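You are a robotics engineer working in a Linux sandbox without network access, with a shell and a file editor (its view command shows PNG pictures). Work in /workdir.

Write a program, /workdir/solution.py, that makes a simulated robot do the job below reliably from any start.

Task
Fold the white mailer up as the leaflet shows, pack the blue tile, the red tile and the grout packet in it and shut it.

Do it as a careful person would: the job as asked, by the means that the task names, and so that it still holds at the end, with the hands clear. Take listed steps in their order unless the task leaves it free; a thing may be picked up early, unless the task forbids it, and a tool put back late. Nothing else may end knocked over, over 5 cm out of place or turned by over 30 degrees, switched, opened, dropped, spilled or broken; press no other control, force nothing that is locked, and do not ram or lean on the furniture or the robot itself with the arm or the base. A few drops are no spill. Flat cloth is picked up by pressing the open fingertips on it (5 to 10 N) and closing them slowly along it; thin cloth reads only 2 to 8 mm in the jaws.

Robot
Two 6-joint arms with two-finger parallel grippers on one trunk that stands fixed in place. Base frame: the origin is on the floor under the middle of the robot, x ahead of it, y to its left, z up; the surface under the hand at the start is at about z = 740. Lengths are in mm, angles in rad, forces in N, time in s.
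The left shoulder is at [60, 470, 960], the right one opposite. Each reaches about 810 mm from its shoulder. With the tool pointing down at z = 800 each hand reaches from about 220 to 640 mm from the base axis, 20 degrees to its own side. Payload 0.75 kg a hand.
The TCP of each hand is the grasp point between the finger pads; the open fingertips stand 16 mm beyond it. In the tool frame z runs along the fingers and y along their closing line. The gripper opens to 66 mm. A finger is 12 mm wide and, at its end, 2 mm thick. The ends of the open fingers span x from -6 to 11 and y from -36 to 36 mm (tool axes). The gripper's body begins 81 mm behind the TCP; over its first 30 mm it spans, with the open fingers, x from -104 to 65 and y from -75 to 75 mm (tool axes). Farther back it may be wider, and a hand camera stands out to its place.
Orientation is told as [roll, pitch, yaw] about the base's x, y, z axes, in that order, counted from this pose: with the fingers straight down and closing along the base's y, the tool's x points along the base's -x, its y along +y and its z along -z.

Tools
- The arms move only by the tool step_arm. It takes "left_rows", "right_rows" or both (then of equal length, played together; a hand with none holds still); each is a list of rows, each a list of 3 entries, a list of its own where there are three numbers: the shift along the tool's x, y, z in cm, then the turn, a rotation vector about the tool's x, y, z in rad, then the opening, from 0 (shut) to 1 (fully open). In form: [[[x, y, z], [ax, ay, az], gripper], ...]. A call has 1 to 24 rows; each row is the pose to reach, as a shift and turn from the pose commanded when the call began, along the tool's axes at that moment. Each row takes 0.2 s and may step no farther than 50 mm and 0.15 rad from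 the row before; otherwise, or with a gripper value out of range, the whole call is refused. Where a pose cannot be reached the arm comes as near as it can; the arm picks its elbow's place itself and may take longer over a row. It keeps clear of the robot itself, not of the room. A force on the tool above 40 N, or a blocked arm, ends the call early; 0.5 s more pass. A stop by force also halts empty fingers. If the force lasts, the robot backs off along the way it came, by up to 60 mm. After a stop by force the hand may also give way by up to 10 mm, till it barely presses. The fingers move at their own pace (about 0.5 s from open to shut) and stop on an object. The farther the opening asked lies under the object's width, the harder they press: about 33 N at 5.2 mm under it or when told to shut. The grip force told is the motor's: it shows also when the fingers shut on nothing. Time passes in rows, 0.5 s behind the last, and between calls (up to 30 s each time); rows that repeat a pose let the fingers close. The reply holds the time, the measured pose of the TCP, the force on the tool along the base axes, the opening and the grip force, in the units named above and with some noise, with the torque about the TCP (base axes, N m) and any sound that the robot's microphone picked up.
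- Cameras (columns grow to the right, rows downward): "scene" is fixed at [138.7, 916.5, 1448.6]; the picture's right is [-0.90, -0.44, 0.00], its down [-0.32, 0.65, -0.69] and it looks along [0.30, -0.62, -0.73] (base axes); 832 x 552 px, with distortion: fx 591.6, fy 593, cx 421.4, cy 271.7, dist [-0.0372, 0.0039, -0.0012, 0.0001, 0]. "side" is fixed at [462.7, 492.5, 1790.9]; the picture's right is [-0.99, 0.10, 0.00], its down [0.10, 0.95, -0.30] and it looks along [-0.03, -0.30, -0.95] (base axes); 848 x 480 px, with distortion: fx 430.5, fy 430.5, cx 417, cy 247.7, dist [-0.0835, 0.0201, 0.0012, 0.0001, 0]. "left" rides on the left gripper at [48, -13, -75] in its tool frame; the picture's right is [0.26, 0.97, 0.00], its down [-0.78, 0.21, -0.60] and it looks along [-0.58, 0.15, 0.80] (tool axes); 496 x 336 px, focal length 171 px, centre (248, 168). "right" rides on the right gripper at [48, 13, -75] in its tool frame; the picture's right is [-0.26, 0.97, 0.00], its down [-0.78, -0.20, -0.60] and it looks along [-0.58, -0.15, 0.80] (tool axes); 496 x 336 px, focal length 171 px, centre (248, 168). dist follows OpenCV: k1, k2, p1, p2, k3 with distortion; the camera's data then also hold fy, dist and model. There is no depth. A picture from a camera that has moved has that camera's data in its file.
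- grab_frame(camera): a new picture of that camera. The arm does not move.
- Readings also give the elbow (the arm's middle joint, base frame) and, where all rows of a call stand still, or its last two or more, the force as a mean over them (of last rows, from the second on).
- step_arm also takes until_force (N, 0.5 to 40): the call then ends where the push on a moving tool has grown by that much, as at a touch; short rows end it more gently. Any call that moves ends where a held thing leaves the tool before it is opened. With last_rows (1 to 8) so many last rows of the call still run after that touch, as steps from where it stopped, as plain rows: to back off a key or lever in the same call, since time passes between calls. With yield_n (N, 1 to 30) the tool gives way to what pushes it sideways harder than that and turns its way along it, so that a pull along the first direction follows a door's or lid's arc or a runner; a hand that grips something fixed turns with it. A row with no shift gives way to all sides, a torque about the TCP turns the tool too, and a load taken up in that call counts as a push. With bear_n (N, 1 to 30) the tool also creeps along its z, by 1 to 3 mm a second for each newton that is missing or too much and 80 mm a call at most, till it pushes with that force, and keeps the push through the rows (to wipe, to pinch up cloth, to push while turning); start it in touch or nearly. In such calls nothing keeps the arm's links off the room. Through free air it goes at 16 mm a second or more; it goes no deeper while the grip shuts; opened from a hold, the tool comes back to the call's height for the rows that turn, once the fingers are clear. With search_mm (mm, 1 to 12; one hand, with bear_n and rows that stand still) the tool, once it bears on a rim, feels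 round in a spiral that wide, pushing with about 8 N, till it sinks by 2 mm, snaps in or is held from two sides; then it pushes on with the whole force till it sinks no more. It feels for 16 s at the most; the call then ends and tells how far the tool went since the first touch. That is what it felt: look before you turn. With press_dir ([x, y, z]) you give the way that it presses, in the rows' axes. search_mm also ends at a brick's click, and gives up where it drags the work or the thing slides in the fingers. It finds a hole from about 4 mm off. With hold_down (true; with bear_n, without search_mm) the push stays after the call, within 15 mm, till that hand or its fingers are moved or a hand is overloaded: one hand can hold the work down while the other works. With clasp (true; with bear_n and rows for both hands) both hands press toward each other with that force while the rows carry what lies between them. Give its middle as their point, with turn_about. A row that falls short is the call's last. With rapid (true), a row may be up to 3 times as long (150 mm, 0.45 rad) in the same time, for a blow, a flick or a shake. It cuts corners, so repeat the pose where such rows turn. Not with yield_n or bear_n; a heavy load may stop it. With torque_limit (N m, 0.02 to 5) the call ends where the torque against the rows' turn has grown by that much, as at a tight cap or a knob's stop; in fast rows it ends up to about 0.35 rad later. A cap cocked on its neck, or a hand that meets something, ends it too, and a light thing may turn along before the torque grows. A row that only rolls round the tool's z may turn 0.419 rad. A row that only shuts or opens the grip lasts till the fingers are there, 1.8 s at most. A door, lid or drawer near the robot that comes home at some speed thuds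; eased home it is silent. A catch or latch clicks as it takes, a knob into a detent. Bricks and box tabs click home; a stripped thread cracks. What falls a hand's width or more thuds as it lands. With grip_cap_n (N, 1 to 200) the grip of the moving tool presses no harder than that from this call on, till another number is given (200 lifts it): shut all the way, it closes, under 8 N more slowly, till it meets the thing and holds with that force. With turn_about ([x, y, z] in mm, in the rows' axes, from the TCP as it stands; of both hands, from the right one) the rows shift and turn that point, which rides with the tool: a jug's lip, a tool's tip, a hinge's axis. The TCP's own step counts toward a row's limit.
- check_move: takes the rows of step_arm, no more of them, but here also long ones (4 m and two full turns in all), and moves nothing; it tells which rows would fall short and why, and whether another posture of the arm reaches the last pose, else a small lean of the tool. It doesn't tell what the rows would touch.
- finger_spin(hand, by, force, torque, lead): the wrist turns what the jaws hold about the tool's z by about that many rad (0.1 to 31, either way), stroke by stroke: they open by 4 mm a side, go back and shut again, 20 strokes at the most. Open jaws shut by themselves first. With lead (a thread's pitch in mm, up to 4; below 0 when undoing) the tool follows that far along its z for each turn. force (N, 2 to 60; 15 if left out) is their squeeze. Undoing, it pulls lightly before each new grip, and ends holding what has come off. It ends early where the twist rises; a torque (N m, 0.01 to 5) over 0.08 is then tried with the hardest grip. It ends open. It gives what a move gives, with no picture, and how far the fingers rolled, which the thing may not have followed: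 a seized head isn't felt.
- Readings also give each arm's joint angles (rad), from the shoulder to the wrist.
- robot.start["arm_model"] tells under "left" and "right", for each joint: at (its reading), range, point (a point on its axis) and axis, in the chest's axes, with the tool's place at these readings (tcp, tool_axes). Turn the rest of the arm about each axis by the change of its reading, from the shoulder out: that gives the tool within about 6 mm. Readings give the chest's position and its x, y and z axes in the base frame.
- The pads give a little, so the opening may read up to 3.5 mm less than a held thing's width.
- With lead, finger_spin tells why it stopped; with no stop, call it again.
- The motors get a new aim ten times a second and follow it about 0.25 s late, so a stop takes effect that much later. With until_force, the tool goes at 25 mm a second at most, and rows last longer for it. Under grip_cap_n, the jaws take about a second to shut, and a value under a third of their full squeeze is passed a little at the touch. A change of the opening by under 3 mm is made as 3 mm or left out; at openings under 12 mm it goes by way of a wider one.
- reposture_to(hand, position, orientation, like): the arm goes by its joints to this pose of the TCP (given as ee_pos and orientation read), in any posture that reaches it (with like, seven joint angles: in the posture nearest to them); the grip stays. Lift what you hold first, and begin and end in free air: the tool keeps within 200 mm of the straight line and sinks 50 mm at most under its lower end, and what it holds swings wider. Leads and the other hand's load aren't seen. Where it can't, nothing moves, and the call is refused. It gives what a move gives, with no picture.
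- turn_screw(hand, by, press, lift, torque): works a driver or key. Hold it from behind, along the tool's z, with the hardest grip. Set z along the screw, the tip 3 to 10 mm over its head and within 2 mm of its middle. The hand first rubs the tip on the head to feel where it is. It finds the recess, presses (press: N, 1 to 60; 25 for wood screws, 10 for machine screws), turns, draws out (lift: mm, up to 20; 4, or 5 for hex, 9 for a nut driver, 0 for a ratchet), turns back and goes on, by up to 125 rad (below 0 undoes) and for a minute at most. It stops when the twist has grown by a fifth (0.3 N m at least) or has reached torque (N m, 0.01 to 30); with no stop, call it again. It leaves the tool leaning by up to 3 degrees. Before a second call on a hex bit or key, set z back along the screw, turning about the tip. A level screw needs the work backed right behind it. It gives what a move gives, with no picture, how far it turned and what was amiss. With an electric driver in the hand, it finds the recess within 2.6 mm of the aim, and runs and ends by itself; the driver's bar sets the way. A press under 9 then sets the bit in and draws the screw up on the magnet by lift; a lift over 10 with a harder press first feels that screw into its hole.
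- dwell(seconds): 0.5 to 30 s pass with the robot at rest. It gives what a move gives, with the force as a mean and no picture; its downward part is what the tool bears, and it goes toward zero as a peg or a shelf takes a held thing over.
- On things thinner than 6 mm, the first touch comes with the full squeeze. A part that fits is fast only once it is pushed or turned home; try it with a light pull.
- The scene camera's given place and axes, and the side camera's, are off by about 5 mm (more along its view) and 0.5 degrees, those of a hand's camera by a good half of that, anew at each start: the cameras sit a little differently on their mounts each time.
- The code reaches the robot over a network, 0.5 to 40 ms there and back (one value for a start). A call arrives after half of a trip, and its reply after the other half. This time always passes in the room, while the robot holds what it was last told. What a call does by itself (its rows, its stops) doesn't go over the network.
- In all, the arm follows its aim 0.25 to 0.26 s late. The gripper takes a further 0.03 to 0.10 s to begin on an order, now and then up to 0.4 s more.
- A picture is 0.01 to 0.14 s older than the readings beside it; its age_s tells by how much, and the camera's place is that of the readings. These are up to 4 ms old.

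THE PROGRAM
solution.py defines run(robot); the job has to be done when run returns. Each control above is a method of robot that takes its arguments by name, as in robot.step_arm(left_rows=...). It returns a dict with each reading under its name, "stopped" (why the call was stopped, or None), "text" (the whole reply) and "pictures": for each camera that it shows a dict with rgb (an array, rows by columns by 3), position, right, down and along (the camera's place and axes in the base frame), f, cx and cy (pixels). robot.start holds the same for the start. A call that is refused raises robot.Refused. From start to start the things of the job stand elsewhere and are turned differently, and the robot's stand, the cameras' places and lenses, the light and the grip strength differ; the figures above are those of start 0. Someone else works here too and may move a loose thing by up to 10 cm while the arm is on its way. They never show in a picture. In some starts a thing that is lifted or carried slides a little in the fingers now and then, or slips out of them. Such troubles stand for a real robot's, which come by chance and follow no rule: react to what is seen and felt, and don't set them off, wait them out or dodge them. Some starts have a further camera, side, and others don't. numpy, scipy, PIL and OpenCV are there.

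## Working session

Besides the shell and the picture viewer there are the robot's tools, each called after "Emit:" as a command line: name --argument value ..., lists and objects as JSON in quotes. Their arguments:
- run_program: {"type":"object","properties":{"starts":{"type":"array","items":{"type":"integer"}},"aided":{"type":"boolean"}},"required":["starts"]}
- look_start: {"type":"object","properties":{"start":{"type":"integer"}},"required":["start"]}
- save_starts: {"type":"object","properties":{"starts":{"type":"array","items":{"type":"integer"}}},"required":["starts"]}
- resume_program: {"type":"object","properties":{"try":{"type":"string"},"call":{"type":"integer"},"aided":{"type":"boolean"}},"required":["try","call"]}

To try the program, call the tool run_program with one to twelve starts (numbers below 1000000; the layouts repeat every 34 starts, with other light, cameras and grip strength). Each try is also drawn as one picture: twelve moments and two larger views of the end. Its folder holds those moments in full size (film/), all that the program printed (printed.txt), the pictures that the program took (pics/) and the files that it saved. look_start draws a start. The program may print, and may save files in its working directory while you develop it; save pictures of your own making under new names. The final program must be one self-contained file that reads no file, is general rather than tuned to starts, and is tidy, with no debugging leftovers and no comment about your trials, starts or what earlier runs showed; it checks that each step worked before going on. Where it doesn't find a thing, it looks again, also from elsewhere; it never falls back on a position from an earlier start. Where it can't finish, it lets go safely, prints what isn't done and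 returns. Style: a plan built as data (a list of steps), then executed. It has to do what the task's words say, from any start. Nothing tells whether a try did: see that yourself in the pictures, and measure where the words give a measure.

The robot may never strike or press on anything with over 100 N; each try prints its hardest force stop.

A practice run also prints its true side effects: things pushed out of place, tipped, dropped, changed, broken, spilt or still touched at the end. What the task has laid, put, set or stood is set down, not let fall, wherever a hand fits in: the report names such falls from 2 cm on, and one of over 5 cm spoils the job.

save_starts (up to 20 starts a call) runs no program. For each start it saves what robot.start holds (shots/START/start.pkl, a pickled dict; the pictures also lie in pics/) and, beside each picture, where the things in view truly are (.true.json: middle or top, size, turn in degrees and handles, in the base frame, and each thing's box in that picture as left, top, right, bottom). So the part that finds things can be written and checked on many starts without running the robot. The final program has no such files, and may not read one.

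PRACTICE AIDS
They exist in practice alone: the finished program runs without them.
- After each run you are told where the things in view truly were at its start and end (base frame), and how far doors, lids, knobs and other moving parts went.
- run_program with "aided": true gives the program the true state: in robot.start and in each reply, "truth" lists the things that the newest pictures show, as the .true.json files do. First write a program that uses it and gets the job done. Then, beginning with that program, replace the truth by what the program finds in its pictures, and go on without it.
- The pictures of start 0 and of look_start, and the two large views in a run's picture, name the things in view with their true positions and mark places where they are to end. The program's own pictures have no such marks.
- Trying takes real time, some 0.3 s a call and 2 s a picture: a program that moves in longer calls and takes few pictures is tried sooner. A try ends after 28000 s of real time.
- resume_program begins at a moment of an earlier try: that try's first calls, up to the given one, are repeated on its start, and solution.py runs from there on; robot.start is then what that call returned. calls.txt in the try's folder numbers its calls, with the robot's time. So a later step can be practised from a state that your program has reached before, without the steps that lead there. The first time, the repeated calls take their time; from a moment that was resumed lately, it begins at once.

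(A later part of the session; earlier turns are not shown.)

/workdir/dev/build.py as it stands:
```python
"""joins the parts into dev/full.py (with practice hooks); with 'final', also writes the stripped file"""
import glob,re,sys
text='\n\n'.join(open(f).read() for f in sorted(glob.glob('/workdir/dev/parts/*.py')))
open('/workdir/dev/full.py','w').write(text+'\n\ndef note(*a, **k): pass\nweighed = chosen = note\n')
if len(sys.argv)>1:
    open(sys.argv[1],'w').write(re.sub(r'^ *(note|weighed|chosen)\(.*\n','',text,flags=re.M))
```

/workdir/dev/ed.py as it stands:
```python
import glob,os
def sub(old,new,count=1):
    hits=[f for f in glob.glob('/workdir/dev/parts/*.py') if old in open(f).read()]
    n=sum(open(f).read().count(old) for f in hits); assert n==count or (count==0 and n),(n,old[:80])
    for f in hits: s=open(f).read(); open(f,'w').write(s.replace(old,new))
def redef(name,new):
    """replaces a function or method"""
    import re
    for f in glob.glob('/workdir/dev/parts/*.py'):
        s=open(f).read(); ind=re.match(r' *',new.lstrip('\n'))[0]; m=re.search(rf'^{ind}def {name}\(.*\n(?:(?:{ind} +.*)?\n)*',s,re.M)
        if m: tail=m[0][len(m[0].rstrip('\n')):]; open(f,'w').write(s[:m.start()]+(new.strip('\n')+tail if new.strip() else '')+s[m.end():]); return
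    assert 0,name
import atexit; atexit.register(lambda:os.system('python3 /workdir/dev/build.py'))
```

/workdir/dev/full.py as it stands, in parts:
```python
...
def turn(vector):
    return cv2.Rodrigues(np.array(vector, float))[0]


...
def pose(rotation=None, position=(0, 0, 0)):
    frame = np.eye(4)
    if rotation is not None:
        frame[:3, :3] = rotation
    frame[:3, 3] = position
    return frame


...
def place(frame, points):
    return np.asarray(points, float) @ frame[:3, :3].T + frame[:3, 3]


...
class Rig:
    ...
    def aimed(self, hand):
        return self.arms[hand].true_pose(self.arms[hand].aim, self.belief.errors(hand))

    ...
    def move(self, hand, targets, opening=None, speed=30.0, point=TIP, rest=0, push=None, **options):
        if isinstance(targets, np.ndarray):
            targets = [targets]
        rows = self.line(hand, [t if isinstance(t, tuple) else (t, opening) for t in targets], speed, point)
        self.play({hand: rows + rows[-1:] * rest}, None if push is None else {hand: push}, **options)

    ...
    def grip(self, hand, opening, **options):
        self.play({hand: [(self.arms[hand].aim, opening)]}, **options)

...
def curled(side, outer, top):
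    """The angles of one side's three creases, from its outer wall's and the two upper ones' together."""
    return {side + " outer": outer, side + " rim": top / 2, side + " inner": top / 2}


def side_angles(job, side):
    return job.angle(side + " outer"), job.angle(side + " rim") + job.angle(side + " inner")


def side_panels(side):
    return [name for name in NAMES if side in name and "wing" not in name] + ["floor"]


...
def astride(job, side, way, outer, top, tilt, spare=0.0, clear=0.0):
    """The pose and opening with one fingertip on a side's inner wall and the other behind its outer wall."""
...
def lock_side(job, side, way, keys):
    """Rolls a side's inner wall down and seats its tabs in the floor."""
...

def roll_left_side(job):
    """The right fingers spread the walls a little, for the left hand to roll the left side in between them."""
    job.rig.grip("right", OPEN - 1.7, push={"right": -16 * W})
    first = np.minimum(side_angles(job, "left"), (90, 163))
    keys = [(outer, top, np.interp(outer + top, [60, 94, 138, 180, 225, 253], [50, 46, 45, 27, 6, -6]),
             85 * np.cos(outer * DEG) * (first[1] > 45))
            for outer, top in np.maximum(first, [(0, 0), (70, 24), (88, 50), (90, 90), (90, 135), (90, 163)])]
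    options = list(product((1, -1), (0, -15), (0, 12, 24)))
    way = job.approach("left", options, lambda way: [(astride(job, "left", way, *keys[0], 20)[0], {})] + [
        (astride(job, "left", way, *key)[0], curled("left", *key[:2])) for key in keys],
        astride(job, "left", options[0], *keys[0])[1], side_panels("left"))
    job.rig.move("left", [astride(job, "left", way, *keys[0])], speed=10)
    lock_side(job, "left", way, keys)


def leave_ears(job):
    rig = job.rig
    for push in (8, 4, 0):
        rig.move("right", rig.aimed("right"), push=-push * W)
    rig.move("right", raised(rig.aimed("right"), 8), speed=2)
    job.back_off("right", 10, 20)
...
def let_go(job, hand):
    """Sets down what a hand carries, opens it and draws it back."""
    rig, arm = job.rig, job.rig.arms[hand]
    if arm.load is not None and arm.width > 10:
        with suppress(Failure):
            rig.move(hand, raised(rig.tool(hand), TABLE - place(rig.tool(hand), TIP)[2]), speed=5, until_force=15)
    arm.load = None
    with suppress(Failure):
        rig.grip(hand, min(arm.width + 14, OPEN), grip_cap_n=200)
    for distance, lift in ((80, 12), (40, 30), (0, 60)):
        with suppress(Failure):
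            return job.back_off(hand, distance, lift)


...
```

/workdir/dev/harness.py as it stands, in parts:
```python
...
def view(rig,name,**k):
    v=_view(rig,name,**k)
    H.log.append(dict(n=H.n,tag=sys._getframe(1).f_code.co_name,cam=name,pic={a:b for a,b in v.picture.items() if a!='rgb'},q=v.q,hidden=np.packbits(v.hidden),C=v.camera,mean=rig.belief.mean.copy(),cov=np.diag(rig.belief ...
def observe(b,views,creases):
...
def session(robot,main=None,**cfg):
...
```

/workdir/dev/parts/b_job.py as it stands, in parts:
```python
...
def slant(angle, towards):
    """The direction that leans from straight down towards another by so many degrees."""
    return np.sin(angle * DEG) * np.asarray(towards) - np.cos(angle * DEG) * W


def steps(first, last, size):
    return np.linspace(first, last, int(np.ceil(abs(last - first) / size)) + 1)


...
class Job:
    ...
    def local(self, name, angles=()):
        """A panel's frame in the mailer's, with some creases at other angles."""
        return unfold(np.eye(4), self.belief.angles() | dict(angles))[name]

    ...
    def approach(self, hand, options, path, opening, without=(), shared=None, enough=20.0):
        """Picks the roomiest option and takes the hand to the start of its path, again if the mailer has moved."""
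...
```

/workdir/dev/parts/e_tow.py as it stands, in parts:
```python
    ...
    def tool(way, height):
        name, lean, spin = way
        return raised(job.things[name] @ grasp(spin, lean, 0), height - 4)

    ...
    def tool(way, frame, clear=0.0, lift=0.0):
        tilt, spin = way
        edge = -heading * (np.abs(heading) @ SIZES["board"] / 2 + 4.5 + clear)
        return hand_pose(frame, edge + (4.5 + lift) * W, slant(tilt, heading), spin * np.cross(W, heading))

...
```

View /workdir/view/sheet.png

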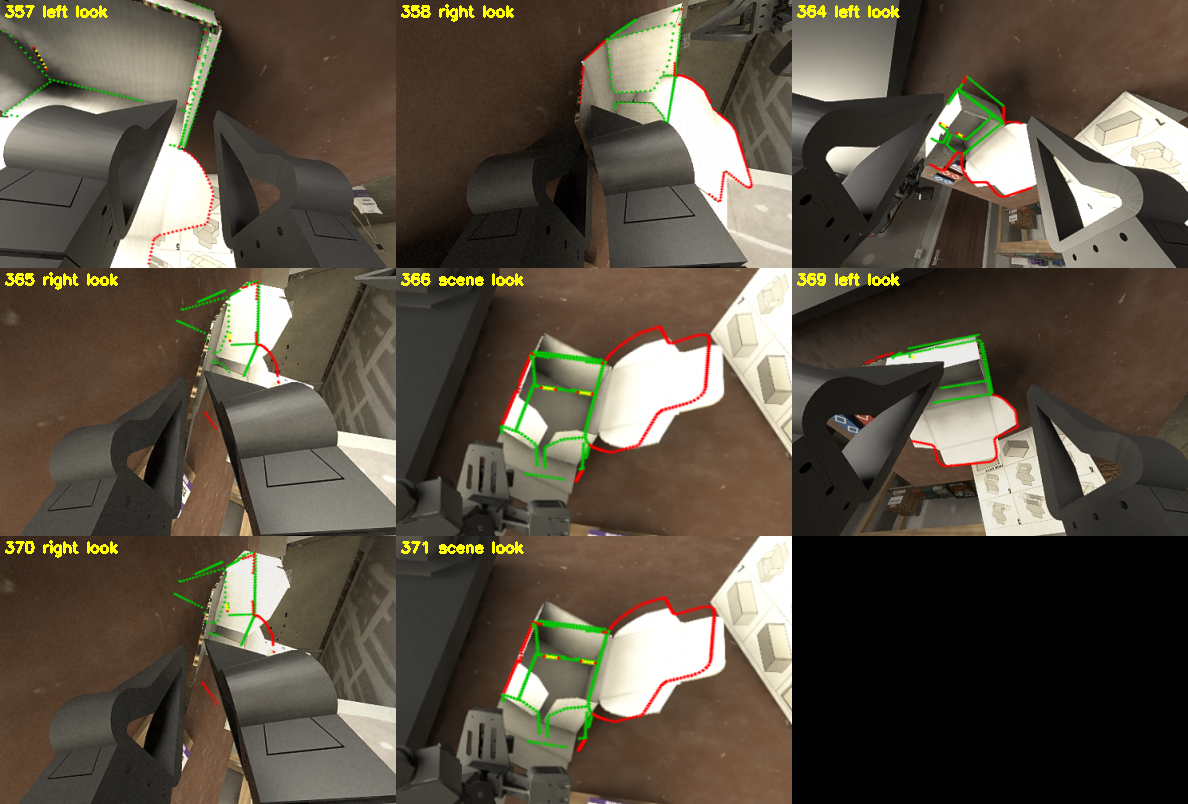

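```bash
cd /workdir/dev; cat > /tmp/e2.py <<'EOF'
from ed import *
sub('''    """Sets down what a hand carries, opens it and draws it back."""''','''    """Sets down what a hand carries, opens it (mainly by its upper finger) and draws it back."""''')
sub('''    arm.load = None
    with suppress(Failure):
        rig.grip(hand, min(arm.width + 14, OPEN), grip_cap_n=200)
''','''    arm.load, tool = None, rig.aimed(hand)
    with suppress(Failure):
        rig.move(hand, [(tool @ pose(None, np.sign(tool[2, 1]) * more / 2 * V), min(arm.width + 14 + more, OPEN))
                        for more in steps(0, min(60 * abs(tool[2, 1]), OPEN - arm.width), 10)], rest=2, grip_cap_n=200)
''')
redef('roll_left_side','''def roll_left_side(job):
    """The right fingers spread the walls a little, for the left hand to roll the left side in between them."""
    first = np.minimum(side_angles(job, "left"), (90, 163))
    shoves = steps(first[0] - 14, 90, 8) if first[1] > 45 else []
    keys = [(outer, top, np.interp(outer + top, [60, 94, 138, 180, 225, 253], [50, 46, 45, 27, 6, -6]), 0)
            for outer, top in np.maximum(first, [(0, 0), (70, 24), (88, 50), (90, 90), (90, 135), (90, 163)])]
    keys = keys[3:] if len(shoves) else keys

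    def lead_in(way):
        """A side that is curled already is first shoved upright by its outer wall."""
        return [behind_left_wall(job, way, outer) for outer in shoves] or [astride(job, "left", way, *keys[0], 20)[0]]

    job.rig.grip("right", OPEN - 1.7, push={"right": -16 * W})
    options = list(product((1, -1), (0, -15), (0, 12, 24)))
    way = job.approach("left", options, lambda way: [(tool, {}) for tool in lead_in(way)] + [
        (astride(job, "left", way, *key)[0], curled("left", *key[:2])) for key in keys],
        OPEN if len(shoves) else astride(job, "left", options[0], *keys[0])[1], side_panels("left"))
    job.rig.move("left", lead_in(way)[1:] + [astride(job, "left", way, *keys[0])], speed=10)
    lock_side(job, "left", way, keys)
''')
sub('''def roll_left_side(job):''','''def behind_left_wall(job, way, outer):
    """The pose with the open hand's lower finger behind the left outer wall."""
    spin, v, lean = way
    return job.at(place(job.local("left outer", {"left outer": outer}), [-152, v, -CARD]),
                  turn(lean * DEG * U) @ slant(58, U), spin * U, pad(OPEN, -spin))


def roll_left_side(job):''')
EOF
PYTHONPATH=. python3 /tmp/e2.py; cat redo.py; timeout 500 python3 dry.py "(31,)" 2>&1 | tail -5 | cut -c1-200
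```

```text
"""goes on blind from a mark of a run: redo.py RUN:START CALL"""
from dry import *
def diagnose():
    travel=Rig.travel
    def told(self,hand,target,opening=None,points=np.zeros((0,3)),rest=0,then=()):
        try: return travel(self,hand,target,opening,points,rest,then)
        except Failure:
            arm=self.arms[hand]; o=arm.opening if opening is None else opening; Bi=inverse(self.belief.base()); P=np.r_[points,self.cloud(OTHER[hand])]; goal=self.posture(hand,[target,*then])[0]
            def tell(tag,q):
                g=[self.gap(hand,q,o,p[None]) for p in P[::2]]; p=P[::2][np.argmin(g)]; T=arm.true_pose(q,self.belief.errors(hand))
                print(tag,q,'tip',place(Bi@T,TIP).round(),'gap %.0f none %.0f'%(min(g),self.gap(hand,q,o,P[:0])),'box',place(Bi,p).round(),'tool',place(inverse(T),p).round())
            tell('from',arm.aim)
            if goal is not None:
                tell('to',goal[0])
                for rows in list(self.routes(hand,target,goal[0]))[::3]: k=np.argmin([self.gap(hand,q,o,P) for q in rows]); tell(f' {k}/{len(rows)}',rows[k])
            raise
    Rig.travel=told
if __name__=='__main__':
    d=rundir(sys.argv[1]); n=int(d.rsplit('start',1)[1]); M=marks(sys.argv[1]); k=max(k for k in M if k<=int(sys.argv[2])); name,ij,t,blob,th=M[k]; job=pickle.loads(blob); job.true=dict(job.things); print(k,name)
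    m=blind(n%34); m.A=copy.deepcopy(job.rig.arms); diagnose()
    for h,a in job.rig.arms.items(): m.put(h,a.forward(a.q),a.q); m.C[h]=a.command
    m.r['time_s']=t; m.start=dict(m.r); os.makedirs('/tmp/dry',exist_ok=True); os.chdir('/tmp/dry')
    def resumed(robot): job.rig.robot=harness.H; return job,ij
    harness.resumed=resumed; session(m,pics=0,fails=int(os.environ.get('FAILS',0)),choices=1,stop=os.environ.get('STOP','?')); os.system('grep -E "chose|MARK|PRINT|File|END" log.txt | tail -%s | cut -c1-200'%os.environ.get('N',6))
31 t=4 (0s)  File " view:1136 < calibrate:1270 < survey:1337 < call:2561 < call:78 < work_through:2570 < run:2591 AttributeError("type object 'V' has no attribute 'hidden'")
```

```bash
cd /workdir/dev; cat dry.py
```

```text
"""kinematic stand-in for the robot, blind: catches reach and code errors.  dry.py START [x y yaw]"""
from harness import *
import harness
class Mock:
    class Refused(Exception): pass
    def __init__(s,n):
        s.start,s.th=start(n); s.r=dict(s.start,text='',stopped=None); s.C={}; s.A={h:Arm(h,s.start) for h in SIDES}; s.q={h:s.A[h].q for h in SIDES}
    def put(s,h,M,near=None):
        s.q[h]=s.A[h].solve(M,s.q[h] if near is None else near); j=s.q[h].copy(); j[[0,3,5]]*=SIDES[h]; s.r[h+'_joint angles']=np.insert(j,2,0)
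        s.C[h]=M; s.r[h+'_ee_pos']=list(M[:3,3]); s.r[h+'_orientation']=list(Rotation.from_matrix(M[:3,:3]@DOWN).as_euler('xyz'))
    def reposture_to(s,hand,position,orientation,**k): s.put(hand,pose(Rotation.from_euler('xyz',orientation).as_matrix()@DOWN,position)); return dict(s.r)
    def step_arm(s,**k):
        for h in ('left','right'):
            if h+'_rows' in k:
                C=s.C[h]
                for a in k[h+'_rows']: s.put(h,C@pose(turn(a[1]),np.array(a[0])*10))
                s.r[h+'_gripper_width']=max(a[2]*66,5.5); n=len(k[h+'_rows'])
        s.r['time_s']+=.5+.2*n; return dict(s.r)
    def grab_frame(s,camera): return s.start
def blind(n,where=None):
    """replaces all seeing by the layout's truth"""
    m=Mock(n); L=pickle.load(open('/workdir/dev/layouts.pkl','rb'))[n]; t=m.th['white mailer']
    def find_blank(job):
        job.belief.expect_at(*t['centre'][:2],t['yaw']*DEG,1); job.true={k:f for k,f in L['F'].items() if k!='board'}; job.work_place=where
    def sight(job,name,views): job.things[name]=job.true[name] if name not in job.things else job.things[name]; return True
    down=full.set_down
    def set_down(job,hand,name,way,goal,drop): job.true[name]=goal(); return down(job,hand,name,way,goal,drop)
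    shove=full.push_board
    def push_board(job,hand,goal):
        M=goal@inverse(job.things['board']); say('!shove',M[:2,3].round()); shove(job,hand,goal)
        if hand=='left':
            for k in GOODS: job.things[k]=job.true[k]=M@job.true[k]
    full.push_board=push_board
    full.find_blank,full.sight,full.set_down=find_blank,sight,set_down
    full.paleness=lambda v:L['leaf'][25:,:300]*1.
    full.seat_camera=lambda m,*a:m; full.check_grip=full.slid_by=lambda *a:0; Belief.fit=lambda *a,**k:1.; Belief.search=lambda b,*a:b.mean; Belief.observe=lambda *a:True
    full.slope_of=lambda job,name,f=full.slope_of:f(job,name); Rig.view=lambda *a,**k:type('V',(),{'picture':0,'name':'scene','camera':np.eye(4)})
    return m
def one(a):
    os.makedirs(d:=f'/tmp/dry{os.getpid()}',exist_ok=True); os.chdir(d); t=time.time()
    m=blind(*a); session(m,pics=0,fails=0,stop=os.environ.get('STOP','?')); out=[]; L=open('log.txt').read().split('\n')
    for k,l in enumerate(L):
        if 'chose' in l: out.append(next((x.split()[2] for x in L[k:] if 'MARK' in x),'?')+'~'+l.split()[2])
        if 'PRINT' in l or 'File' in l or '!' in l: out.append(l.split(' ',1)[1][:230])
    os.system(f'cp log.txt /tmp/dry.txt; rm -r {d}')
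    return f"{a[0]} t={m.r['time_s']:.0f} ({time.time()-t:.0f}s) "+' '.join(out)
if __name__=='__main__':
    from multiprocessing import Pool
    N=eval(sys.argv[1]); N=[N] if isinstance(N,int) else N
    P=[(x,y,a*DEG) for x,y,a in product(*map(eval,sys.argv[2:5]))] if len(sys.argv)>2 else [None]
    with Pool(2,maxtasksperchild=1) as p:
        for l in p.imap(one,list(product(N,P))): print(l,flush=True)
```

```bash
cd /workdir/dev; sed -i "s/; Rig.view=lambda \*a,\*\*k:type/; Job.view=Rig.view=lambda *a,**k:type/" dry.py; sed -i "s/tag=sys._getframe(1).f_code.co_name/tag=sys._getframe(1+(sys._getframe(1).f_code.co_name=='view')).f_code.co_name/" harness.py; sed -i "s/job.true=dict(job.things); print(k,name)/job.true=dict(job.things); print(k,name); exec(os.environ.get('DO',''))/" redo.py
timeout 250 python3 dry.py "(31,)" 2>&1 | tail -3 | cut -c1-200; DO='job.expect(curled("left",56,85))' STOP=roll_left timeout 200 python3 redo.py 80:3061 256;  DO='job.expect(curled("left",69,60))' STOP=roll_left timeout 100 python3 redo.py 80:3061 256
```

```text
31 t=794 (20s) 
1 chose 18 (-1, 0, 12)
23 MARK roll_left_side t=469 real 1
256 lay_lid_back
1 chose 18 (-1, 0, 12)
23 MARK roll_left_side t=468 real 1
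256 lay_lid_back
```

```bash
cd /workdir/dev; cat > exp.py <<'EOF'
from harness import *
# faults: note tags or move names, in order; '+name' only waits for that move
F={3061:['rolled','+roll_right_side','lower_wings'],
   3062:['take_right_side','+roll_right_side','fold_tuck'],
   4110:['+roll_right_side','tuck (118, 45)'],
   4112:['+roll_right_side','fold_left_wing']}
def run(robot): session(robot,fails=7,faults=F.get(int(os.getcwd().rsplit('start')[-1]),[]))
EOF
```

```text
(no output)
```

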